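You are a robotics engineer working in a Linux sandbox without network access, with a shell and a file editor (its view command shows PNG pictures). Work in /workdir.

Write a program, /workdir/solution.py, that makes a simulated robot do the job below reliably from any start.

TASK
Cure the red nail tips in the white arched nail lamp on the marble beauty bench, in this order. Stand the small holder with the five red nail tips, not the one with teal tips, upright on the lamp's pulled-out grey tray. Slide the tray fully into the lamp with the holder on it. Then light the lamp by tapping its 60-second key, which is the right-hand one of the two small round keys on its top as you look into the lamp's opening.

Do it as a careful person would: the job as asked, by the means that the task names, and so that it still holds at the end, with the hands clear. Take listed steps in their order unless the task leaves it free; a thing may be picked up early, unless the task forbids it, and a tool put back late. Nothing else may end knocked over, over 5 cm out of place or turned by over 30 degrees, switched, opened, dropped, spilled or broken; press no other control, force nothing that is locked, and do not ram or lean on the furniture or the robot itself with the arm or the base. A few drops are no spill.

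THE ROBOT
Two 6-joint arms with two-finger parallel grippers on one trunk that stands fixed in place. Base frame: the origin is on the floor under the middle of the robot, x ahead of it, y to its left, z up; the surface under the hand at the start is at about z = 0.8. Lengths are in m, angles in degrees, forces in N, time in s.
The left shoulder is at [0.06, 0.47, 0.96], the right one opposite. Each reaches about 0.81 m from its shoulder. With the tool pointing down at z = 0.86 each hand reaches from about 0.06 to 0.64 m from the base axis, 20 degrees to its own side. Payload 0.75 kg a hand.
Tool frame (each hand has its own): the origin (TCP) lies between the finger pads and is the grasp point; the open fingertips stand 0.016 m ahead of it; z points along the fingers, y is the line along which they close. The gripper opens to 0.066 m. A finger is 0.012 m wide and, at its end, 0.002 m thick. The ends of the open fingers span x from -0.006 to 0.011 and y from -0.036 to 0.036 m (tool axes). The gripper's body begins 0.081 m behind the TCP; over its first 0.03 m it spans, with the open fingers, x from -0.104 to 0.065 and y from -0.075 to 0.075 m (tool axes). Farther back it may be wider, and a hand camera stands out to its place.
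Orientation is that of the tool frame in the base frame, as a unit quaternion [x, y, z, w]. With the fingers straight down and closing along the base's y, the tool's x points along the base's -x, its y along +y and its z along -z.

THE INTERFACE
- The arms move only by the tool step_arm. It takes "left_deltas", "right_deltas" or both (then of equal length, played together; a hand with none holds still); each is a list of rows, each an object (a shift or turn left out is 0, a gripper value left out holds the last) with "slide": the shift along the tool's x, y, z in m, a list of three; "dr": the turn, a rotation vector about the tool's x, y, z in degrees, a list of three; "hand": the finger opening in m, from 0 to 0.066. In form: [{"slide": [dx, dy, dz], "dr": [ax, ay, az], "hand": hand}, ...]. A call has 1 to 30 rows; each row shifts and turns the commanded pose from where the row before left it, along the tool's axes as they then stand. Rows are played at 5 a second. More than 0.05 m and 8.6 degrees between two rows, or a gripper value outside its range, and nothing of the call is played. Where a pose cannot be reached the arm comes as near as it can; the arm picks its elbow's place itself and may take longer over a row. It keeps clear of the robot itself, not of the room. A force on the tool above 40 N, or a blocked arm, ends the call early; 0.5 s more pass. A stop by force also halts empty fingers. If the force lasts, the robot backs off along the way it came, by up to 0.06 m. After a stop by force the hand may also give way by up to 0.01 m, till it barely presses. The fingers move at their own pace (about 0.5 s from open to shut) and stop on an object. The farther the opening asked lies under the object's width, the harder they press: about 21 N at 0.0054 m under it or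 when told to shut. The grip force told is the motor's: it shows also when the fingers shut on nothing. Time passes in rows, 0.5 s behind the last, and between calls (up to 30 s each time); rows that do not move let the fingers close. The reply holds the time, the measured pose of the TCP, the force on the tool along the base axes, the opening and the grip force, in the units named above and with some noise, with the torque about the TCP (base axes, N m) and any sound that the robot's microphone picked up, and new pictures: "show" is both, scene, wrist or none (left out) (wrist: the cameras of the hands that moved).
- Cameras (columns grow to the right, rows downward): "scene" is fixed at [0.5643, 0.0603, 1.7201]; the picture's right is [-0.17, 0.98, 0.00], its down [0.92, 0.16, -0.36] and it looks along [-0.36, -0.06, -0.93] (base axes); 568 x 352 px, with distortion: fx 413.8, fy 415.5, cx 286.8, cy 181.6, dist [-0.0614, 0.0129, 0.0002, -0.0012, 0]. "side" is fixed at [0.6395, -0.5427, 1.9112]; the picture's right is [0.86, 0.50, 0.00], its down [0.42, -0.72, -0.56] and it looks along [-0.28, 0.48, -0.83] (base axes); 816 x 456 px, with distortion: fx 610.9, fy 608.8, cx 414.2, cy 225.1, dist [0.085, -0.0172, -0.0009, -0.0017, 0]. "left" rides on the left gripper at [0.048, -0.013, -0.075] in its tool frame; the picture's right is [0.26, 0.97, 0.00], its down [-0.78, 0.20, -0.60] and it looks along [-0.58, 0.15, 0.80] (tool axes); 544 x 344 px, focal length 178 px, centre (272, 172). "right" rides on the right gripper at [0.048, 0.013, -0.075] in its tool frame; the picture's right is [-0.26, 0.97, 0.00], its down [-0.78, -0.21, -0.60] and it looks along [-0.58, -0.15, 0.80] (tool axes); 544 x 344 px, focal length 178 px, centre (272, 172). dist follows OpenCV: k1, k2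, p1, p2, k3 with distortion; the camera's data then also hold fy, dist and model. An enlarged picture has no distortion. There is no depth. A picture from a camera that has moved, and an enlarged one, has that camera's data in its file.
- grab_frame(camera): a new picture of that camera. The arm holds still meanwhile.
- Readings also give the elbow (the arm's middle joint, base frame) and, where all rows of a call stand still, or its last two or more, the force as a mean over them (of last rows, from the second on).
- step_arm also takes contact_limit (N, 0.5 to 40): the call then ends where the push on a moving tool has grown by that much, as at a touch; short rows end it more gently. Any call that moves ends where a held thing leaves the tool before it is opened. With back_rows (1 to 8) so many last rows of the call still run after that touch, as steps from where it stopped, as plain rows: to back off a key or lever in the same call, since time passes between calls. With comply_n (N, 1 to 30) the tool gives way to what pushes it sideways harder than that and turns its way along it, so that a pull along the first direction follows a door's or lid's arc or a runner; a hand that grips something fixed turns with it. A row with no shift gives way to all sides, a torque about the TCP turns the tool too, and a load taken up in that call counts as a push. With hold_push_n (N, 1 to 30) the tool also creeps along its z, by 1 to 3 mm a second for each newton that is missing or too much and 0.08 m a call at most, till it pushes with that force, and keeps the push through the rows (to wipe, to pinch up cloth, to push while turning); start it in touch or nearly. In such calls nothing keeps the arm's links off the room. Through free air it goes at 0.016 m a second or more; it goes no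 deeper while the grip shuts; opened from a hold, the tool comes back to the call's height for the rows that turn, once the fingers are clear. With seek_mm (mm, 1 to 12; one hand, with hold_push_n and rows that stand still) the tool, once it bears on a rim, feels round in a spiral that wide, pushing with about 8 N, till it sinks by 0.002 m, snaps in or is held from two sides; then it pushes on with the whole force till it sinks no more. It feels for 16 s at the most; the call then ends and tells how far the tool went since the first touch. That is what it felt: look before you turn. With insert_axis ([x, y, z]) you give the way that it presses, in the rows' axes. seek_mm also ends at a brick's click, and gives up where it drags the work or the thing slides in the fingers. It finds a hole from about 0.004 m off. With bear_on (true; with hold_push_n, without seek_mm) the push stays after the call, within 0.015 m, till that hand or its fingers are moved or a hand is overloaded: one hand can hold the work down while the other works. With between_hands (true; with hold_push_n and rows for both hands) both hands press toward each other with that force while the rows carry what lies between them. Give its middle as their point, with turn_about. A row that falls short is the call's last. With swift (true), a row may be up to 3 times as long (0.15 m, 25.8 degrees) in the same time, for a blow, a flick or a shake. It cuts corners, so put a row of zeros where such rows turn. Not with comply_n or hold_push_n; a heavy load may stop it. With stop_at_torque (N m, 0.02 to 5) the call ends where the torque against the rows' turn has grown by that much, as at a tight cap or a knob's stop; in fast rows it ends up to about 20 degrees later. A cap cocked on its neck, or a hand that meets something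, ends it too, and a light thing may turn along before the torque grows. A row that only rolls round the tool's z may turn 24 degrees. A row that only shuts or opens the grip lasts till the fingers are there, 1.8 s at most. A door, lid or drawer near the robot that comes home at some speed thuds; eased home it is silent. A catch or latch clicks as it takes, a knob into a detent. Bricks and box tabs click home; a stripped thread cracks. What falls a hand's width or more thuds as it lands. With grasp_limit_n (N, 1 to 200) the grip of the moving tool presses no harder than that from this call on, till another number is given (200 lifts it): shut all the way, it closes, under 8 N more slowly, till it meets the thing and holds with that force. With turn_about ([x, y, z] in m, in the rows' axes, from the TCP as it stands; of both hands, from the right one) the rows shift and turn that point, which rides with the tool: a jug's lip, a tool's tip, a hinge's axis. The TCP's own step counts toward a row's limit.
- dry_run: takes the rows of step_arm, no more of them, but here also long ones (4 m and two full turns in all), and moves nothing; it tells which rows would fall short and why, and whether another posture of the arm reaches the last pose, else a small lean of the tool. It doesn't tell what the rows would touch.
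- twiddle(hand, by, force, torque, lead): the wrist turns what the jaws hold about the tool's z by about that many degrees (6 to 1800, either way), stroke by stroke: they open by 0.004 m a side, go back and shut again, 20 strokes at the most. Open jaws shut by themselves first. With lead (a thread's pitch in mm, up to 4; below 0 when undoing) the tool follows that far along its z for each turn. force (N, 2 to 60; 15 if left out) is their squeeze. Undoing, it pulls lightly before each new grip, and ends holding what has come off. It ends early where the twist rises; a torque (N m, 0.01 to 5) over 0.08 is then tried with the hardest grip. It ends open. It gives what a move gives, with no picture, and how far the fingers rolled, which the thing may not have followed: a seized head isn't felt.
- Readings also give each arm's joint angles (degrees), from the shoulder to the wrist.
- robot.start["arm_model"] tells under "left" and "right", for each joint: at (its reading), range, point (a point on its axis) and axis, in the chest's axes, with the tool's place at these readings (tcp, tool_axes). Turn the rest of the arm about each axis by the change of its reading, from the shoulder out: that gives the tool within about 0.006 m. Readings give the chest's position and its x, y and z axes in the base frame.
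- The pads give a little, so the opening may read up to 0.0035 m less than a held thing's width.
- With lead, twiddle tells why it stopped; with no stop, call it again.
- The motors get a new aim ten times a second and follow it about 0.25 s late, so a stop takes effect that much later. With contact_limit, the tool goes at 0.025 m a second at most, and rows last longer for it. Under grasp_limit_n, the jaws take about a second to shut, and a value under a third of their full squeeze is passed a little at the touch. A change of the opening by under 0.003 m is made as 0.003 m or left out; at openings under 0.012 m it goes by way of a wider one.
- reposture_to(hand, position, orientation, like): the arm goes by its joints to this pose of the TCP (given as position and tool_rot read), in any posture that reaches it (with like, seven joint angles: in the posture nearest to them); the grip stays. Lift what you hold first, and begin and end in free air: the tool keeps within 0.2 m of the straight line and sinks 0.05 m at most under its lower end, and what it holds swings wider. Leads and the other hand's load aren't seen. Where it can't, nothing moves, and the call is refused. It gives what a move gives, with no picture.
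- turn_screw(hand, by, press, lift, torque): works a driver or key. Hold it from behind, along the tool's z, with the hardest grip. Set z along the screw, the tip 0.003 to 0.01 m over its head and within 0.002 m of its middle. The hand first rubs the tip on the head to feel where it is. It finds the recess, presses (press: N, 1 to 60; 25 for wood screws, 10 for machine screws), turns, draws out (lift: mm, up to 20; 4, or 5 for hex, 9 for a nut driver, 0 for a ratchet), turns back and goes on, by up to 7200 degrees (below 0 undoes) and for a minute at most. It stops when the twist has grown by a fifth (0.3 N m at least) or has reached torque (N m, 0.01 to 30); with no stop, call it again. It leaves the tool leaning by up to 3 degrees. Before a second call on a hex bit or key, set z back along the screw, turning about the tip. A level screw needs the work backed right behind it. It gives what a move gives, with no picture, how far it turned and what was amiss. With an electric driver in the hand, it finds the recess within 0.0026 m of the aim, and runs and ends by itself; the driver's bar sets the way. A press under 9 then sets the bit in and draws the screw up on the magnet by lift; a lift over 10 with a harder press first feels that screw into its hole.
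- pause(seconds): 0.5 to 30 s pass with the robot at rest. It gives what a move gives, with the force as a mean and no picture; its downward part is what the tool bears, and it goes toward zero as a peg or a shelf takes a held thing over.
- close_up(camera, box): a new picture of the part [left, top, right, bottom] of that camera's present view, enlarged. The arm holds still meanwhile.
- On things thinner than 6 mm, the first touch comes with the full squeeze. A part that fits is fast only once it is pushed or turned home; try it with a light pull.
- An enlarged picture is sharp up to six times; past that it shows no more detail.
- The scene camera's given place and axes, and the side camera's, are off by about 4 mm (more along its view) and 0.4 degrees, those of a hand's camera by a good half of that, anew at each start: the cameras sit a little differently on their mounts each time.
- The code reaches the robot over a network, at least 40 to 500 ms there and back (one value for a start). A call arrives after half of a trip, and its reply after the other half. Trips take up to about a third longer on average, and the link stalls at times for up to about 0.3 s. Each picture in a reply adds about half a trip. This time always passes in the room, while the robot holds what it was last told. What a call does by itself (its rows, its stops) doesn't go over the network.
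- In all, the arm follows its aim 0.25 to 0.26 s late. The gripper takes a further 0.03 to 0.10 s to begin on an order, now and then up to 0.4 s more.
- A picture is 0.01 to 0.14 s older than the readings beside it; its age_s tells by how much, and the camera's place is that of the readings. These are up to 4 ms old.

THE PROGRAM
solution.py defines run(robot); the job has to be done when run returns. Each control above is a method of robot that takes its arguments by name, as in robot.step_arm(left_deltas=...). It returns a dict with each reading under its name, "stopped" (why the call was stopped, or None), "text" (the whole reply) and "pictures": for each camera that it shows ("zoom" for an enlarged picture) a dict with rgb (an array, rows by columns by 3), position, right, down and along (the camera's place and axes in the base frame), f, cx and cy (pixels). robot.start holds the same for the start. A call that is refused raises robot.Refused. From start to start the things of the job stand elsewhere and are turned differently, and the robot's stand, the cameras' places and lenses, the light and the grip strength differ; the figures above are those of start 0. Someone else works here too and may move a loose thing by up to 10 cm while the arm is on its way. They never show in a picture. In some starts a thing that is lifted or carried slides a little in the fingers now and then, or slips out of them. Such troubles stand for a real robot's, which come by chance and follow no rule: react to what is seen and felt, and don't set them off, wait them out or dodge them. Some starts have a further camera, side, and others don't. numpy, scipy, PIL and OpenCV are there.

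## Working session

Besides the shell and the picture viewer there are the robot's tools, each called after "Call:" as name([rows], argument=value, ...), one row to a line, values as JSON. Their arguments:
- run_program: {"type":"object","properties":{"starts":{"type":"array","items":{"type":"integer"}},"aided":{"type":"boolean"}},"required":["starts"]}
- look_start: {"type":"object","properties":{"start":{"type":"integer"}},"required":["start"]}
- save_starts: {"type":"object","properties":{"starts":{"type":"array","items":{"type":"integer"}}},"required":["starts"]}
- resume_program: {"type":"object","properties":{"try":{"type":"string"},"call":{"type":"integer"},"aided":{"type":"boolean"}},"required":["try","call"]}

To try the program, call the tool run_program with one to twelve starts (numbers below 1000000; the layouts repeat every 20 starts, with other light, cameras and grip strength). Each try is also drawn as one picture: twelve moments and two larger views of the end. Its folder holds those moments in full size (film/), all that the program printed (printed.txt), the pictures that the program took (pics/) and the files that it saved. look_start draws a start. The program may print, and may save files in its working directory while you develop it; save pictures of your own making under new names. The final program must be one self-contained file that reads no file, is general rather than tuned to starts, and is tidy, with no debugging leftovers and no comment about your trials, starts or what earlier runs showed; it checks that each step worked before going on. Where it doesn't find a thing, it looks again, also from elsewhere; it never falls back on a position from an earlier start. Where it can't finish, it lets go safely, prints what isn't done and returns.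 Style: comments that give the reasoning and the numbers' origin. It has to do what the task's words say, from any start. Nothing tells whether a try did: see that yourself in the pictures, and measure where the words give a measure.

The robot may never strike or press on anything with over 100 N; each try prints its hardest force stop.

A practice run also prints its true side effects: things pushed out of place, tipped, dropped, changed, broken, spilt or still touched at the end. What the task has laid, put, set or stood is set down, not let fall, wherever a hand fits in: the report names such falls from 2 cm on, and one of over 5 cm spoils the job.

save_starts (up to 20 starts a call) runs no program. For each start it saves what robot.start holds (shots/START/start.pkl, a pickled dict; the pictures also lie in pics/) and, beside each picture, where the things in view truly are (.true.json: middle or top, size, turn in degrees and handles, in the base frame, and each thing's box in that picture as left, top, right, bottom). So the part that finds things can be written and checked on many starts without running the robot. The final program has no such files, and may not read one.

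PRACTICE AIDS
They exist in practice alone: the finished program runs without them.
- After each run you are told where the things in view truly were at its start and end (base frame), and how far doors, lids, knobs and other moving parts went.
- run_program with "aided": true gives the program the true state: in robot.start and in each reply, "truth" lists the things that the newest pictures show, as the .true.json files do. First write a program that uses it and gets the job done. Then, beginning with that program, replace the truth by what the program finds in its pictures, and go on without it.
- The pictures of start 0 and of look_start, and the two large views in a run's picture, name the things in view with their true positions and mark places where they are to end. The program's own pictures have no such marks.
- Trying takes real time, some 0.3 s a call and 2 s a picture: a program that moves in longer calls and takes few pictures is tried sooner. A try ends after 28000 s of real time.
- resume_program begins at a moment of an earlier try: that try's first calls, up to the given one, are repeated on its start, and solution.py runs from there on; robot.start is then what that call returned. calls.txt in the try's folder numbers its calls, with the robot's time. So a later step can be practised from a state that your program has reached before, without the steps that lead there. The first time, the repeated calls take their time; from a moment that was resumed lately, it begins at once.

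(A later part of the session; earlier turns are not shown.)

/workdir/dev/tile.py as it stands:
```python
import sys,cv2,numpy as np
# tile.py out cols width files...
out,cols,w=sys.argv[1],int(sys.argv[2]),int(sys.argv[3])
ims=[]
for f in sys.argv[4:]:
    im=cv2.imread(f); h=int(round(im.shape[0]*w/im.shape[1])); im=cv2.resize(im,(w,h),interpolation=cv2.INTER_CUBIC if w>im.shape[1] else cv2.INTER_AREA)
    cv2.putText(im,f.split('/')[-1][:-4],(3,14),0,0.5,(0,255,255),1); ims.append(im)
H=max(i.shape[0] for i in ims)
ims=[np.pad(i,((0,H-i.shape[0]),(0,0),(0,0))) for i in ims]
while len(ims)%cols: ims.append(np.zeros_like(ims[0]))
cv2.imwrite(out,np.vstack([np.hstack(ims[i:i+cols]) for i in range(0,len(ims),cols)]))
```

Call:
run_program(starts=[20,21,22,25,27,30])

```text
start 20: the program ran to its end; ended at 404 s after 306 calls; force stops 0; side effects: none; picture: runs/015_start20/film.png
truly, at the start (base frame, m): nail tip stand middle [0.281, 0.061, 0.812], turned -45.0 degrees; nail lamp tray inside top [0.425, -0.01, 0.809], turned -90.0 degrees; nail lamp tray middle [0.424, -0.01, 0.808], slid to 0.115 (shut 0.0, open 0.115); nail lamp sixty second button middle [0.53, -0.028, 0.901], slid to -0.0 (shut 0.0, open 0.003); nail tip stand middle [0.326, -0.07, 0.812], turned -90.0 degrees; wax pot middle [0.34, -0.29, 0.851], turned -90.0 degrees; wax warmer power switch middle [0.455, -0.25, 0.855], turned to -7.0 degrees (shut -7.0, open 7.0); nail lamp thirty second button middle [0.53, 0.008, 0.901], slid to -0.0 (shut 0.0, open 0.003); wax warmer heat dial middle [0.43, -0.32, 0.824], turned to 0.0 degrees (shut 0.0, open 90.0); ultraviolet steriliser start button middle [0.458, 0.21, 0.846], slid to -0.0 (shut 0.0, open 0.003);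 hair slide middle [0.29, 0.29, 0.806], turned -90.0 degrees; wax warmer middle [0.535, -0.29, 0.842], turned -90.0 degrees; face brush middle [0.36, 0.29, 0.807], turned -90.0 degrees; nail lamp middle [0.567, -0.01, 0.851], turned -90.0 degrees; ultraviolet steriliser lid middle [0.539, 0.29, 0.866], turned to -0.0 degrees (shut 0.0, open 100.0); ultraviolet steriliser middle [0.521, 0.29, 0.829], turned -90.0 degrees
truly, at the end (base frame, m): nail tip stand middle [0.367, 0.021, 0.83], turned -61.0 degrees; nail lamp tray inside top [0.425, -0.01, 0.809], turned -90.0 degrees; nail lamp tray middle [0.424, -0.01, 0.808], slid to 0.115 (shut 0.0, open 0.115); nail lamp sixty second button middle [0.53, -0.028, 0.901], slid to -0.0 (shut 0.0, open 0.003); wax pot middle [0.34, -0.29, 0.851], turned -90.0 degrees; hair slide middle [0.29, 0.29, 0.806], turned -90.0 degrees; face brush middle [0.36, 0.29, 0.807], turned -90.0 degrees; wax warmer heat dial middle [0.43, -0.32, 0.824], turned to 0.0 degrees (shut 0.0, open 90.0); wax warmer power switch middle [0.455, -0.25, 0.855], turned to -7.0 degrees (shut -7.0, open 7.0); heated roller middle [0.33, -0.56, 0.833], turned -90.0 degrees; cosmetics fridge door middle [0.405, 0.609, 0.94], turned to 0.0 degrees (shut 0.0, open 110.0); ultraviolet steriliser start button middle [0.458, 0.21, 0.846], slid to -0.0 (shut 0.0, open 0.003); gel eye mask middle [0.3, 0.59, 0.806], turned -90.0 degrees; ultraviolet steriliser middle [0.521, 0.29, 0.829], turned -90.0 degrees; ultraviolet steriliser lid middle [0.539, 0.29, 0.866], turned to -0.0 degrees (shut 0.0, open 100.0); nail tip stand middle [0.326, -0.07, 0.812], turned -90.0 degrees
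truly, parts that move: nail lamp tray slides from 0 (shut) to 115 (open) mm: 115 at the start, 115 to 115 on the way, 115 at the end; nail lamp sixty second button slides from 0 (shut) to 3 (open) mm: -0 at the start, -0 to -0 on the way, -0 at the end; wax warmer power switch turns from -7 (shut) to 7 (open) degrees: -7 at the start, -7 to -7 on the way, -7 at the end; nail lamp thirty second button slides from 0 (shut) to 3 (open) mm: -0 at the start, -0 to -0 on the way, -0 at the end; wax warmer heat dial turns from 0 (shut) to 90 (open) degrees: 0 at the start, 0 to 0 on the way, 0 at the end; ultraviolet steriliser start button slides from 0 (shut) to 3 (open) mm: -0 at the start, -0 to -0 on the way, -0 at the end; ultraviolet steriliser lid turns from 0 (shut) to 100 (open) degrees: -0 at the start, -0 to -0 on the way, -0 at the end; cosmetics fridge door turns from 0 (shut) to 110 (open) degrees: 0 at the start, 0 to 0 on the way, 0 at the end
Looking again: DROPPED.
Looking again: the lamp is not found.
Looking again: the lamp is not found.
Looking again: the lamp is not found.
Looking again: the lamp is not found.
Looking again: the lamp is not found.
Looking again: the lamp is not found.
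Looking again: the lamp is not found.
Looking again: the lamp is not found.
Looking again: the lamp is not found.
Not done: the red tips are not on the tray; the tray is not fully in; the lamp is not lit.

start 21: the program ran to its end; ended at 237 s after 169 calls; force stops 0; side effects: none; picture: runs/015_start21/film.png
truly, at the start (base frame, m): nail tip stand middle [0.313, -0.025, 0.812], turned 95.0 degrees; nail lamp tray inside top [0.425, -0.06, 0.809], turned -90.0 degrees; nail lamp tray middle [0.424, -0.06, 0.808], slid to 0.115 (shut 0.0, open 0.115); nail lamp sixty second button middle [0.53, -0.078, 0.901], slid to -0.0 (shut 0.0, open 0.003); ultraviolet steriliser start button middle [0.458, 0.16, 0.846], slid to -0.0 (shut 0.0, open 0.003); nail tip stand middle [0.235, -0.12, 0.812], turned -90.0 degrees; nail lamp thirty second button middle [0.53, -0.042, 0.901], slid to -0.0 (shut 0.0, open 0.003); wax pot middle [0.34, -0.34, 0.851], turned -90.0 degrees; wax warmer power switch middle [0.455, -0.3, 0.855], turned to -7.0 degrees (shut -7.0, open 7.0); hair slide middle [0.29, 0.24, 0.806], turned -90.0 degrees; face brush middle [0.36, 0.24, 0.807], turned -90.0 degrees; wax warmer heat dial middle [0.429, -0.37, 0.824], turned to 0.0 degrees (shut 0.0, open 90.0); ultraviolet steriliser lid middle [0.539, 0.24, 0.866], turned to -0.0 degrees (shut 0.0, open 100.0); nail lamp middle [0.567, -0.06, 0.851], turned -90.0 degrees; ultraviolet steriliser middle [0.521, 0.24, 0.829], turned -90.0 degrees; wax warmer middle [0.535, -0.34, 0.842], turned -90.0 degrees
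truly, at the end (base frame, m): nail tip stand middle [0.534, -0.058, 0.821], turned 104.0 degrees; nail lamp tray inside top [0.543, -0.06, 0.809], turned -91.0 degrees; nail lamp tray middle [0.542, -0.06, 0.808], slid to 0.0 (shut 0.0, open 0.115); nail lamp sixty second button middle [0.532, -0.078, 0.901], slid to -0.0 (shut 0.0, open 0.003); cosmetics fridge power switch middle [0.415, 0.49, 1.097], turned to 7.0 degrees (shut -7.0, open 7.0); wax pot middle [0.34, -0.34, 0.851], turned -90.0 degrees; hair slide middle [0.29, 0.24, 0.806], turned -90.0 degrees; cosmetics fridge door middle [0.405, 0.559, 0.94], turned to 0.0 degrees (shut 0.0, open 110.0); wax warmer power switch middle [0.455, -0.3, 0.855], turned to -7.0 degrees (shut -7.0, open 7.0); face brush middle [0.36, 0.24, 0.807], turned -90.0 degrees; wax warmer heat dial middle [0.429, -0.37, 0.824], turned to 0.0 degrees (shut 0.0, open 90.0); gel eye mask middle [0.3, 0.54, 0.806], turned -90.0 degrees; nail tip stand middle [0.235, -0.12, 0.812], turned -90.0 degrees; heated roller middle [0.33, -0.61, 0.833], turned -90.0 degrees; ultraviolet steriliser start button middle [0.458, 0.16, 0.846], slid to -0.0 (shut 0.0, open 0.003); wax warmer middle [0.535, -0.34, 0.842], turned -90.0 degrees
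truly, parts that move: nail lamp tray slides from 0 (shut) to 115 (open) mm: 115 at the start, -0 to 115 on the way, 0 at the end; nail lamp sixty second button slides from 0 (shut) to 3 (open) mm: -0 at the start, -0 to 3 on the way, -0 at the end; ultraviolet steriliser start button slides from 0 (shut) to 3 (open) mm: -0 at the start, -0 to -0 on the way, -0 at the end; nail lamp thirty second button slides from 0 (shut) to 3 (open) mm: -0 at the start, -0 to -0 on the way, -0 at the end; wax warmer power switch turns from -7 (shut) to 7 (open) degrees: -7 at the start, -7 to -7 on the way, -7 at the end; wax warmer heat dial turns from 0 (shut) to 90 (open) degrees: 0 at the start, 0 to 0 on the way, 0 at the end; ultraviolet steriliser lid turns from 0 (shut) to 100 (open) degrees: -0 at the start, -0 to -0 on the way, -0 at the end; cosmetics fridge power switch turns from -7 (shut) to 7 (open) degrees: 7 at the start, 7 to 7 on the way, 7 at the end
Looking again: the holder is not where it was.
Looking again: DROPPED.
SOUND 161 heard: click

start 22: the program ran to its end; ended at 255 s after 178 calls; force stops 0; side effects: none; picture: runs/015_start22/film.png
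truly, at the start (base frame, m): nail tip stand middle [0.397, 0.092, 0.812], turned -5.0 degrees; nail lamp tray inside top [0.425, -0.01, 0.809], turned -90.0 degrees; nail lamp tray middle [0.424, -0.01, 0.808], slid to 0.115 (shut 0.0, open 0.115); nail lamp sixty second button middle [0.53, -0.028, 0.901], slid to -0.0 (shut 0.0, open 0.003); ultraviolet steriliser start button middle [0.458, 0.21, 0.846], slid to -0.0 (shut 0.0, open 0.003); nail tip stand middle [0.29, 0.061, 0.812], turned -90.0 degrees; hair slide middle [0.29, 0.29, 0.806], turned -90.0 degrees; face brush middle [0.36, 0.29, 0.807], turned -90.0 degrees; nail lamp thirty second button middle [0.53, 0.008, 0.901], slid to -0.0 (shut 0.0, open 0.003); wax pot middle [0.34, -0.29, 0.851], turned -90.0 degrees; wax warmer power switch middle [0.455, -0.25, 0.855], turned to -7.0 degrees (shut -7.0, open 7.0); ultraviolet steriliser lid middle [0.539, 0.29, 0.866], turned to -0.0 degrees (shut 0.0, open 100.0); ultraviolet steriliser middle [0.521, 0.29, 0.829], turned -90.0 degrees; wax warmer heat dial middle [0.43, -0.32, 0.824], turned to 0.0 degrees (shut 0.0, open 90.0); nail lamp middle [0.567, -0.01, 0.851], turned -90.0 degrees; wax warmer middle [0.535, -0.29, 0.842], turned -90.0 degrees
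truly, at the end (base frame, m): nail tip stand middle [0.536, -0.011, 0.821], turned -75.0 degrees; nail lamp tray inside top [0.544, -0.01, 0.809], turned -91.0 degrees; nail lamp tray middle [0.544, -0.01, 0.808], slid to 0.0 (shut 0.0, open 0.115); nail lamp sixty second button middle [0.534, -0.027, 0.901], slid to -0.0 (shut 0.0, open 0.003); cosmetics fridge power switch middle [0.415, 0.54, 1.097], turned to 7.0 degrees (shut -7.0, open 7.0); wax pot middle [0.34, -0.29, 0.851], turned -90.0 degrees; hair slide middle [0.29, 0.29, 0.806], turned -90.0 degrees; face brush middle [0.36, 0.29, 0.807], turned -90.0 degrees; wax warmer heat dial middle [0.43, -0.32, 0.824], turned to 0.0 degrees (shut 0.0, open 90.0); heated roller middle [0.33, -0.56, 0.833], turned -90.0 degrees; wax warmer power switch middle [0.455, -0.25, 0.855], turned to -7.0 degrees (shut -7.0, open 7.0); cosmetics fridge door middle [0.405, 0.609, 0.94], turned to 0.0 degrees (shut 0.0, open 110.0); ultraviolet steriliser start button middle [0.458, 0.21, 0.846], slid to -0.0 (shut 0.0, open 0.003); gel eye mask middle [0.3, 0.59, 0.806], turned -90.0 degrees; ultraviolet steriliser middle [0.521, 0.29, 0.829], turned -90.0 degrees; ultraviolet steriliser lid middle [0.539, 0.29, 0.866], turned to -0.0 degrees (shut 0.0, open 100.0)
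truly, parts that move: nail lamp tray slides from 0 (shut) to 115 (open) mm: 115 at the start, -0 to 115 on the way, 0 at the end; nail lamp sixty second button slides from 0 (shut) to 3 (open) mm: -0 at the start, -0 to 2.6 on the way, -0 at the end; ultraviolet steriliser start button slides from 0 (shut) to 3 (open) mm: -0 at the start, -0 to -0 on the way, -0 at the end; nail lamp thirty second button slides from 0 (shut) to 3 (open) mm: -0 at the start, -0 to -0 on the way, -0 at the end; wax warmer power switch turns from -7 (shut) to 7 (open) degrees: -7 at the start, -7 to -7 on the way, -7 at the end; ultraviolet steriliser lid turns from 0 (shut) to 100 (open) degrees: -0 at the start, -0 to -0 on the way, -0 at the end; wax warmer heat dial turns from 0 (shut) to 90 (open) degrees: 0 at the start, 0 to 0 on the way, 0 at the end; cosmetics fridge power switch turns from -7 (shut) to 7 (open) degrees: 7 at the start, 7 to 7 on the way, 7 at the end
Looking again: DROPPED.
Looking again: the holder is not where it was.
SOUND 170 heard: click

start 25: the program ran to its end; ended at 290 s after 168 calls; force stops 0; side effects: none; picture: runs/015_start25/film.png
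truly, at the start (base frame, m): nail tip stand middle [0.322, 0.141, 0.812], turned -68.0 degrees; nail lamp tray inside top [0.475, -0.01, 0.809], turned -90.0 degrees; nail lamp tray middle [0.474, -0.01, 0.808], slid to 0.115 (shut 0.0, open 0.115); nail lamp sixty second button middle [0.58, -0.028, 0.901], slid to -0.0 (shut 0.0, open 0.003); nail tip stand middle [0.34, 0.004, 0.812], turned -90.0 degrees; wax pot middle [0.39, -0.29, 0.851], turned -90.0 degrees; wax warmer power switch middle [0.505, -0.25, 0.855], turned to -7.0 degrees (shut -7.0, open 7.0); hair slide middle [0.34, 0.29, 0.806], turned -90.0 degrees; ultraviolet steriliser start button middle [0.508, 0.21, 0.846], slid to -0.0 (shut 0.0, open 0.003); face brush middle [0.41, 0.29, 0.807], turned -90.0 degrees; wax warmer heat dial middle [0.479, -0.32, 0.824], turned to 0.0 degrees (shut 0.0, open 90.0); nail lamp thirty second button middle [0.58, 0.008, 0.901], slid to -0.0 (shut 0.0, open 0.003); wax warmer middle [0.585, -0.29, 0.842], turned -90.0 degrees; ultraviolet steriliser middle [0.571, 0.29, 0.829], turned -90.0 degrees; ultraviolet steriliser lid middle [0.589, 0.29, 0.866], turned to -0.0 degrees (shut 0.0, open 100.0); nail lamp middle [0.617, -0.01, 0.851], turned -90.0 degrees
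truly, at the end (base frame, m): nail tip stand middle [0.58, -0.006, 0.821], turned -77.0 degrees; nail lamp tray inside top [0.591, -0.009, 0.809], turned -91.0 degrees; nail lamp tray middle [0.591, -0.009, 0.808], slid to 0.0 (shut 0.0, open 0.115); nail lamp sixty second button middle [0.581, -0.026, 0.901], slid to -0.0 (shut 0.0, open 0.003); wax pot middle [0.39, -0.29, 0.851], turned -90.0 degrees; hair slide middle [0.34, 0.29, 0.806], turned -90.0 degrees; cosmetics fridge power switch middle [0.465, 0.54, 1.097], turned to 7.0 degrees (shut -7.0, open 7.0); face brush middle [0.41, 0.29, 0.807], turned -90.0 degrees; heated roller middle [0.38, -0.56, 0.833], turned -90.0 degrees; wax warmer heat dial middle [0.479, -0.32, 0.824], turned to 0.0 degrees (shut 0.0, open 90.0); wax warmer power switch middle [0.505, -0.25, 0.855], turned to -7.0 degrees (shut -7.0, open 7.0); cosmetics fridge door middle [0.455, 0.609, 0.94], turned to 0.0 degrees (shut 0.0, open 110.0); gel eye mask middle [0.35, 0.59, 0.806], turned -90.0 degrees; ultraviolet steriliser start button middle [0.508, 0.21, 0.846], slid to -0.0 (shut 0.0, open 0.003); ultraviolet steriliser middle [0.571, 0.29, 0.829], turned -90.0 degrees; ultraviolet steriliser lid middle [0.589, 0.29, 0.866], turned to -0.0 degrees (shut 0.0, open 100.0)
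truly, parts that move: nail lamp tray slides from 0 (shut) to 115 (open) mm: 115 at the start, -0 to 115 on the way, 0 at the end; nail lamp sixty second button slides from 0 (shut) to 3 (open) mm: -0 at the start, -0 to 2.5 on the way, -0 at the end; wax warmer power switch turns from -7 (shut) to 7 (open) degrees: -7 at the start, -7 to -7 on the way, -7 at the end; ultraviolet steriliser start button slides from 0 (shut) to 3 (open) mm: -0 at the start, -0 to -0 on the way, -0 at the end; wax warmer heat dial turns from 0 (shut) to 90 (open) degrees: 0 at the start, 0 to 0 on the way, 0 at the end; nail lamp thirty second button slides from 0 (shut) to 3 (open) mm: -0 at the start, -0 to -0 on the way, -0 at the end; ultraviolet steriliser lid turns from 0 (shut) to 100 (open) degrees: -0 at the start, -0 to -0 on the way, -0 at the end; cosmetics fridge power switch turns from -7 (shut) to 7 (open) degrees: 7 at the start, 7 to 7 on the way, 7 at the end
Looking again: DROPPED.
SOUND 159 heard: click

start 27: the program ran to its end; ended at 315 s after 265 calls; force stops 0; side effects: none; picture: runs/015_start27/film.png
truly, at the start (base frame, m): nail tip stand middle [0.306, 0.07, 0.812], turned 162.0 degrees; nail lamp tray inside top [0.425, -0.01, 0.809], turned -90.0 degrees; nail lamp tray middle [0.424, -0.01, 0.808], slid to 0.115 (shut 0.0, open 0.115); nail lamp sixty second button middle [0.53, -0.028, 0.901], slid to -0.0 (shut 0.0, open 0.003); nail tip stand middle [0.29, -0.152, 0.812], turned -90.0 degrees; wax warmer power switch middle [0.455, -0.25, 0.855], turned to -7.0 degrees (shut -7.0, open 7.0); wax pot middle [0.34, -0.29, 0.851], turned -90.0 degrees; nail lamp thirty second button middle [0.53, 0.008, 0.901],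 slid to -0.0 (shut 0.0, open 0.003); wax warmer heat dial middle [0.429, -0.32, 0.824], turned to 0.0 degrees (shut 0.0, open 90.0); ultraviolet steriliser start button middle [0.458, 0.21, 0.846], slid to -0.0 (shut 0.0, open 0.003); nail lamp middle [0.567, -0.01, 0.851], turned -90.0 degrees; wax warmer middle [0.535, -0.29, 0.842], turned -90.0 degrees; hair slide middle [0.29, 0.29, 0.806], turned -90.0 degrees; face brush middle [0.36, 0.29, 0.807], turned -90.0 degrees; ultraviolet steriliser lid middle [0.539, 0.29, 0.866], turned to -0.0 degrees (shut 0.0, open 100.0); ultraviolet steriliser middle [0.521, 0.29, 0.829], turned -90.0 degrees
truly, at the end (base frame, m): nail tip stand middle [0.539, -0.014, 0.821], turned 104.0 degrees; nail lamp tray inside top [0.543, -0.009, 0.809], turned -91.0 degrees; nail lamp tray middle [0.543, -0.009, 0.808], slid to 0.0 (shut 0.0, open 0.115); nail lamp sixty second button middle [0.533, -0.027, 0.901], slid to -0.0 (shut 0.0, open 0.003); wax pot middle [0.34, -0.29, 0.851], turned -90.0 degrees; hair slide middle [0.29, 0.29, 0.806], turned -90.0 degrees; face brush middle [0.36, 0.29, 0.807], turned -90.0 degrees; wax warmer heat dial middle [0.429, -0.32, 0.824], turned to 0.0 degrees (shut 0.0, open 90.0); heated roller middle [0.33, -0.56, 0.833], turned -90.0 degrees; nail tip stand middle [0.29, -0.152, 0.812], turned -90.0 degrees; wax warmer power switch middle [0.455, -0.25, 0.855], turned to -7.0 degrees (shut -7.0, open 7.0); cosmetics fridge door middle [0.405, 0.609, 0.94], turned to 0.0 degrees (shut 0.0, open 110.0); ultraviolet steriliser start button middle [0.458, 0.21, 0.846], slid to -0.0 (shut 0.0, open 0.003); gel eye mask middle [0.3, 0.59, 0.806], turned -90.0 degrees; ultraviolet steriliser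 middle [0.521, 0.29, 0.829], turned -90.0 degrees; ultraviolet steriliser lid middle [0.539, 0.29, 0.866], turned to -0.0 degrees (shut 0.0, open 100.0)
truly, parts that move: nail lamp tray slides from 0 (shut) to 115 (open) mm: 115 at the start, -0 to 115 on the way, 0 at the end; nail lamp sixty second button slides from 0 (shut) to 3 (open) mm: -0 at the start, -0 to 2 on the way, -0 at the end; wax warmer power switch turns from -7 (shut) to 7 (open) degrees: -7 at the start, -7 to -7 on the way, -7 at the end; nail lamp thirty second button slides from 0 (shut) to 3 (open) mm: -0 at the start, -0 to -0 on the way, -0 at the end; wax warmer heat dial turns from 0 (shut) to 90 (open) degrees: 0 at the start, 0 to 0 on the way, 0 at the end; ultraviolet steriliser start button slides from 0 (shut) to 3 (open) mm: -0 at the start, -0 to -0 on the way, -0 at the end; ultraviolet steriliser lid turns from 0 (shut) to 100 (open) degrees: -0 at the start, -0 to -0 on the way, -0 at the end; cosmetics fridge door turns from 0 (shut) to 110 (open) degrees: 0 at the start, 0 to 0 on the way, 0 at the end
Looking again: DROPPED.
Looking again: the holder is not where it was.
Looking again: the holder is not where it was.
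Looking again: the holder is not where it was.
Looking again: the holder is not where it was.
Looking again: the holder is not where it was.
Looking again: the holder is not where it was.
SOUND 256 heard: click

start 30: the program ran to its end; ended at 368 s after 287 calls; force stops 0; side effects: none; picture: runs/015_start30/film.png
truly, at the start (base frame, m): nail tip stand middle [0.289, 0.043, 0.812], turned -10.0 degrees; nail lamp tray inside top [0.425, -0.01, 0.809], turned -90.0 degrees; nail lamp tray middle [0.424, -0.01, 0.808], slid to 0.115 (shut 0.0, open 0.115); nail lamp sixty second button middle [0.53, -0.028, 0.901], slid to -0.0 (shut 0.0, open 0.003); ultraviolet steriliser start button middle [0.458, 0.21, 0.846], slid to -0.0 (shut 0.0, open 0.003); nail lamp thirty second button middle [0.53, 0.008, 0.901], slid to -0.0 (shut 0.0, open 0.003); nail tip stand middle [0.238, -0.07, 0.812], turned -90.0 degrees; face brush middle [0.36, 0.29, 0.807], turned -90.0 degrees; hair slide middle [0.29, 0.29, 0.806], turned -90.0 degrees; wax pot middle [0.34, -0.29, 0.851], turned -90.0 degrees; ultraviolet steriliser lid middle [0.539, 0.29, 0.866], turned to -0.0 degrees (shut 0.0, open 100.0); wax warmer power switch middle [0.455, -0.25, 0.855], turned to -7.0 degrees (shut -7.0, open 7.0); ultraviolet steriliser middle [0.521, 0.29, 0.829], turned -90.0 degrees; nail lamp middle [0.567, -0.01, 0.851], turned -90.0 degrees; wax warmer heat dial middle [0.43, -0.32, 0.824], turned to 0.0 degrees (shut 0.0, open 90.0); wax warmer middle [0.535, -0.29, 0.842], turned -90.0 degrees
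truly, at the end (base frame, m): nail tip stand middle [0.347, 0.015, 0.827], turned -34.0 degrees; nail lamp tray inside top [0.425, -0.01, 0.809], turned -90.0 degrees; nail lamp tray middle [0.424, -0.01, 0.808], slid to 0.115 (shut 0.0, open 0.115); nail lamp sixty second button middle [0.53, -0.028, 0.901], slid to -0.0 (shut 0.0, open 0.003); wax pot middle [0.34, -0.29, 0.851], turned -90.0 degrees; hair slide middle [0.29, 0.29, 0.806], turned -90.0 degrees; face brush middle [0.36, 0.29, 0.807], turned -90.0 degrees; wax warmer heat dial middle [0.43, -0.32, 0.824], turned to 0.0 degrees (shut 0.0, open 90.0); heated roller middle [0.33, -0.56, 0.833], turned -90.0 degrees; wax warmer power switch middle [0.455, -0.25, 0.855], turned to -7.0 degrees (shut -7.0, open 7.0); cosmetics fridge door middle [0.405, 0.609, 0.94], turned to 0.0 degrees (shut 0.0, open 110.0); ultraviolet steriliser start button middle [0.458, 0.21, 0.846], slid to -0.0 (shut 0.0, open 0.003); gel eye mask middle [0.3, 0.59, 0.806], turned -90.0 degrees; nail tip stand middle [0.238, -0.07, 0.812], turned -90.0 degrees; ultraviolet steriliser middle [0.521, 0.29, 0.829], turned -90.0 degrees; ultraviolet steriliser lid middle [0.539, 0.29, 0.866], turned to -0.0 degrees (shut 0.0, open 100.0)
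truly, parts that move: nail lamp tray slides from 0 (shut) to 115 (open) mm: 115 at the start, 115 to 115 on the way, 115 at the end; nail lamp sixty second button slides from 0 (shut) to 3 (open) mm: -0 at the start, -0 to -0 on the way, -0 at the end; ultraviolet steriliser start button slides from 0 (shut) to 3 (open) mm: -0 at the start, -0 to -0 on the way, -0 at the end; nail lamp thirty second button slides from 0 (shut) to 3 (open) mm: -0 at the start, -0 to -0 on the way, -0 at the end; ultraviolet steriliser lid turns from 0 (shut) to 100 (open) degrees: -0 at the start, -0 to -0 on the way, -0 at the end; wax warmer power switch turns from -7 (shut) to 7 (open) degrees: -7 at the start, -7 to -7 on the way, -7 at the end; wax warmer heat dial turns from 0 (shut) to 90 (open) degrees: 0 at the start, 0 to 0 on the way, 0 at the end; cosmetics fridge door turns from 0 (shut) to 110 (open) degrees: 0 at the start, 0 to 0 on the way, 0 at the end
Looking again: DROPPED.
Looking again: the holder is not where it was.
Looking again: the holder is not where it was.
Looking again: the holder is not where it was.
Looking again: the holder is not where it was.
Looking again: the holder is not where it was.
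Looking again: the holder is not where it was.
Looking again: the holder is not where it was.
Looking again: the holder is not where it was.
Looking again: the holder is not where it was.
Not done: the red tips are not on the tray; the tray is not fully in; the lamp is not lit.
```

```bash
cd /workdir && for s in 20 22 27 30; do echo == $s; grep -n -A16 'DROPPED' runs/015_start$s/debug.txt | grep -vE 'teal seen|mv c' | cut -c1-140; done; grep -h countdown runs/015_*/debug.txt | cut -c1-24 | tr '\n' ';'; for s in 20 27 30; do echo; ls runs/015_start$s/pics/*.png | xargs -n1 basename | sed -n 17,42p | tr '\n' ' '; done
```

```text
== 20
30:Looking again: DROPPED.
32-  fit#14 c38 pink seen 1.00 match 1.00 [ 1.9 -0.3  6.1] [-0.6 -0.8  0. ]
33-  fit#15 c39 pink seen 1.00 match 0.59 [-1.2 -0.8  0. ] [-0.   0.  -0.4]
34-  fit#16 c41 pink seen 1.00 match 0.93 [0.1 0.4 2.6] [-0.2 -0.3  0. ]
35-  fit#17 c42 pink seen 1.00 match 0.69 [-0.5  1.2 -0. ] [-0.  -0.   0.1]
37-  fit#18 c46 pink seen 0.33 match 0.00 [0. 0. 0.] [0. 0. 0.]
38-  fit#19 c47 pink seen 0.29 match 0.06 [-3.4 -3.3  1.4] [ 0.8 -1.1 -3.7]
39-  fit#20 c48 pink seen 0.41 match 0.00 [0. 0. 0.] [0. 0. 0.]
40-  fit#21 c49 pink seen 0.33 match 0.00 [0. 0. 0.] [0. 0. 0.]
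42-  fit#22 c52 pink seen 1.00 match 1.00 [-1.6  1.9  2.2] [ 0.3 -0.5  0.2]
43-  fit#23 c53 pink seen 1.00 match 0.71 [-1.6  0.7 -0. ] [-0. -0. -0.]
45-  fit#24 c58 pink seen 0.99 match 0.16 [ 1.2  2.1 -4.4] [ 1.3 -1.5  1.2]
46-  fit#25 c59 pink seen 0.42 match 0.20 [ 1.7 -1.1  3.2] [-0.  -0.5  6.5]
== 22
33:Looking again: DROPPED.
35-  fit#14 c41 pink seen 1.00 match 1.00 [-0.3  0.7  3.5] [ 0.4 -0.4  0.1]
36-  fit#15 c42 pink seen 1.00 match 0.98 [-1.7 -0.  -0. ] [ 0.  -0.  -0.2]
39-  fit#18 c46 red seen 1.00 match 0.70 [-1.7  0.3  4.4] [ 0.7  6.4 -4.4]
40-  fit#19 c46 red seen 1.00 match 0.99 [ 0.5 -5.1  6.7] [-3.6 -6.5 -4.5]
41-SURVEY t 54.1 3.6 slide -1.7 lamp [527.1  -8.  800. ] 0.1 red [405.4  78.1 800. ] -22.4 teal [285.   63.6 800. ] -89.7
42-PLAN 9.63 left tilt 36 [-30.4   0.   20.1] 0.04 goal -75
45-  fit#20 c50 red seen 1.00 match 0.69 [ 2.1 -3.6  5. ] [-0.8 -5.8  0.3]
46-  fit#21 c50 red seen 1.00 match 0.86 [-1.1 -8.3  7.8] [-11.   -6.1  -0.3]
48-  fit#22 c52 red seen 1.00 match 0.67 [ 0.2 -0.4  0.4] [-0.2 -0.5  0.1]
49-  fit#23 c52 red seen 1.00 match 0.68 [ 0.1 -0.8  0.5] [-1.  -0.5  0.1]
== 27
30:Looking again: DROPPED.
32-  fit#14 c38 pink seen 0.97 match 0.99 [ 0.7 -0.4  7.9] [-0.6  0.2  0.1]
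33-  fit#15 c39 pink seen 1.00 match 0.59 [-2.  -0.2  0. ] [-0.   0.  -0.2]
34-  fit#16 c41 pink seen 1.00 match 0.94 [ 1.3 -0.4  2.2] [-0.4 -0.3  0.1]
35-  fit#17 c42 pink seen 1.00 match 0.77 [ 0.2  0.4 -0. ] [-0.  -0.  -0.1]
38-  fit#20 c46 red seen 1.00 match 0.88 [-0.1 -1.9 18.7] [ 2.  -7.1  1. ]
39-  fit#21 c46 red seen 1.00 match 0.50 [-0.9 -2.2  9.6] [-0.5  6.1  1. ]
40-SURVEY t 44.5 3.5 slide 0.1 lamp [533.4 -11.1 800. ] 0.1 red [364.   33.4 800. ] 132.9 teal [ 286.8 -150.6  800. ] -89.6
41-PLAN 6.19 left tilt 20 [26. -0. 20.] 0.05 goal 105
44-  fit#22 c50 red seen 1.00 match 0.66 [-10.5  -2.3  10.4] [ 0.7 -4.1 -0.4]
45-  fit#23 c50 red seen 1.00 match 0.83 [ 1.2  1.7 18.3] [ 7.2 -7.4  0.3]
46-Looking again: the holder is not where it was.
== 30
29:Looking again: DROPPED.
31-  fit#14 c37 pink seen 1.00 match 1.00 [1.5 0.9 3. ] [ 0.1 -0.7  0.3]
32-  fit#15 c38 pink seen 1.00 match 0.69 [-0.8 -0.6  0. ] [-0.   0.  -0.1]
33-  fit#16 c40 pink seen 1.00 match 0.92 [ 1.2 -1.8  0.3] [-0.4 -0.2 -0.1]
34-  fit#17 c41 pink seen 1.00 match 0.34 [ 0.9  1.6 -0. ] [ 0.  -0.  -0.2]
36-  fit#18 c45 pink seen 0.33 match 0.00 [0. 0. 0.] [0. 0. 0.]
37-  fit#19 c46 pink seen 0.33 match 0.00 [0. 0. 0.] [0. 0. 0.]
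38-  fit#20 c47 pink seen 0.69 match 0.16 [-7.5  0.1  0.6] [-0.3 -1.3 -2. ]
39-  fit#21 c48 pink seen 0.33 match 0.14 [-2.2  0.1  0.1] [ 0.  -0.3  3.7]
41-  fit#22 c51 pink seen 1.00 match 1.00 [-0.3 -0.5  2.4] [-0.2 -0.7  0.6]
42-  fit#23 c52 pink seen 1.00 match 0.77 [-1.3  0.1 -0. ] [ 0. -0. -0.]
45-  fit#26 c57 red seen 1.00 match 0.97 [ 3.8  0.4 -1.3] [  4.3 -11.    2. ]
  countdown False 0 [-0.;  countdown True 618 [-0;  countdown False 0 [ 0.;  countdown True 878 [-0;  countdown False 0 [ 0.;  countdown True 677 [-0;  countdown False 0 [-0.;  countdown True 393 [-0;
030_left.png 035_left.png 044_scene.png 045_zoom.png 046_zoom.png 047_side.png 048_zoom.png 049_zoom.png 053_left.png 054_zoom.png 056_zoom.png 057_zoom.png 058_zoom.png 060_left.png 061_zoom.png 063_zoom.png 068_right.png 069_zoom.png 070_zoom.png 071_zoom.png 072_zoom.png 075_right.png 076_zoom.png 077_zoom.png 080_scene.png 081_zoom.png 
028_left.png 034_left.png 043_scene.png 044_zoom.png 045_zoom.png 046_side.png 047_zoom.png 048_zoom.png 049_scene.png 050_zoom.png 051_scene.png 052_zoom.png 057_left.png 060_scene.png 061_zoom.png 062_zoom.png 063_side.png 064_zoom.png 065_zoom.png 066_scene.png 067_zoom.png 068_scene.png 069_zoom.png 074_left.png 077_scene.png 078_zoom.png 
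029_left.png 033_left.png 042_scene.png 043_zoom.png 044_zoom.png 045_side.png 046_zoom.png 047_zoom.png 051_left.png 052_zoom.png 053_zoom.png 055_zoom.png 056_zoom.png 058_left.png 059_zoom.png 060_zoom.png 063_scene.png 064_zoom.png 065_scene.png 066_zoom.png 071_left.png 075_scene.png 076_zoom.png 077_zoom.png 078_side.png 079_zoom.png 
```

```bash
cd /workdir && python3 dev/tile.py /tmp/a.png 3 500 runs/015_start20/fit015.jpg runs/015_start20/fit017.jpg runs/015_start20/pics/053_left.png runs/015_start27/fit015.jpg runs/015_start27/fit020.jpg runs/015_start27/fit023.jpg runs/015_start30/fit015.jpg runs/015_start30/fit026.jpg runs/015_start30/pics/071_left.png; grep -n -A14 'fit#26 ' runs/015_start30/debug.txt | cut -c1-140
```

```text
45:  fit#26 c57 red seen 1.00 match 0.97 [ 3.8  0.4 -1.3] [  4.3 -11.    2. ]
46-  fit#27 c57 red seen 1.00 match 0.67 [-3.1 -1.6 -3.9] [-0.4 10.2  1.4]
47-SURVEY t 67.5 3.6 slide -1.3 lamp [533.8 -10.5 800. ] 0.6 red [342.3  13.4 800. ] -34.4 teal [240.2 -72.8 800. ] -89.4
48-PLAN 1.55 left tilt 20 [-14.   0.  20.] 0.05 goal -74
49-    mv c59 l t79.2 to [308.4  36.6 883.6] miss [ 1.5 -0.3  1.1] F [0.3, -2.4, 5.4] el 93 wr 49 gap 0.0499 
50-    mv c60 l t80.1 to [314.1  32.7 864.8] miss [ 0.1 -2.2  2.4] F [-0.4, 1.8, 5.1] el 93 wr 47 gap 0.0499 
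51-  fit#28 c61 red seen 1.00 match 0.78 [ 4.3  0.1 15.7] [  0.4 -12.3  -0.3]
52-  fit#29 c61 red seen 1.00 match 1.00 [ 6.7  4.1 15.6] [  8.6 -15.4   1. ]
53-Looking again: the holder is not where it was.
54-    mv c62 l t82.5 to [314.2  34.3 973.7] miss [ 0.7  1.9 -1.4] F [1.1, 0.1, -7.0] el 81 wr 65 gap 0.0499 
55-  fit#30 c65 pink seen 1.00 match 1.00 [1.5 0.9 2.9] [ 0.2 -0.7  0.3]
56-  fit#31 c66 pink seen 1.00 match 0.70 [-0.9 -0.5  0. ] [-0.   0.  -0.1]
57-  fit#32 c68 pink seen 1.00 match 0.90 [ 1.2 -1.7  0.3] [-0.3 -0.3 -0.1]
58-  fit#33 c69 pink seen 1.00 match 0.32 [ 0.9  1.7 -0. ] [ 0.  -0.  -0.1]
59-    mv c71 l t93.4 to [ 330.  150. 1000.] miss [ 2.4 -2.   0.3] F [-8.7, 11.8, -4.8] el 83 wr 86 gap 0.066 
```

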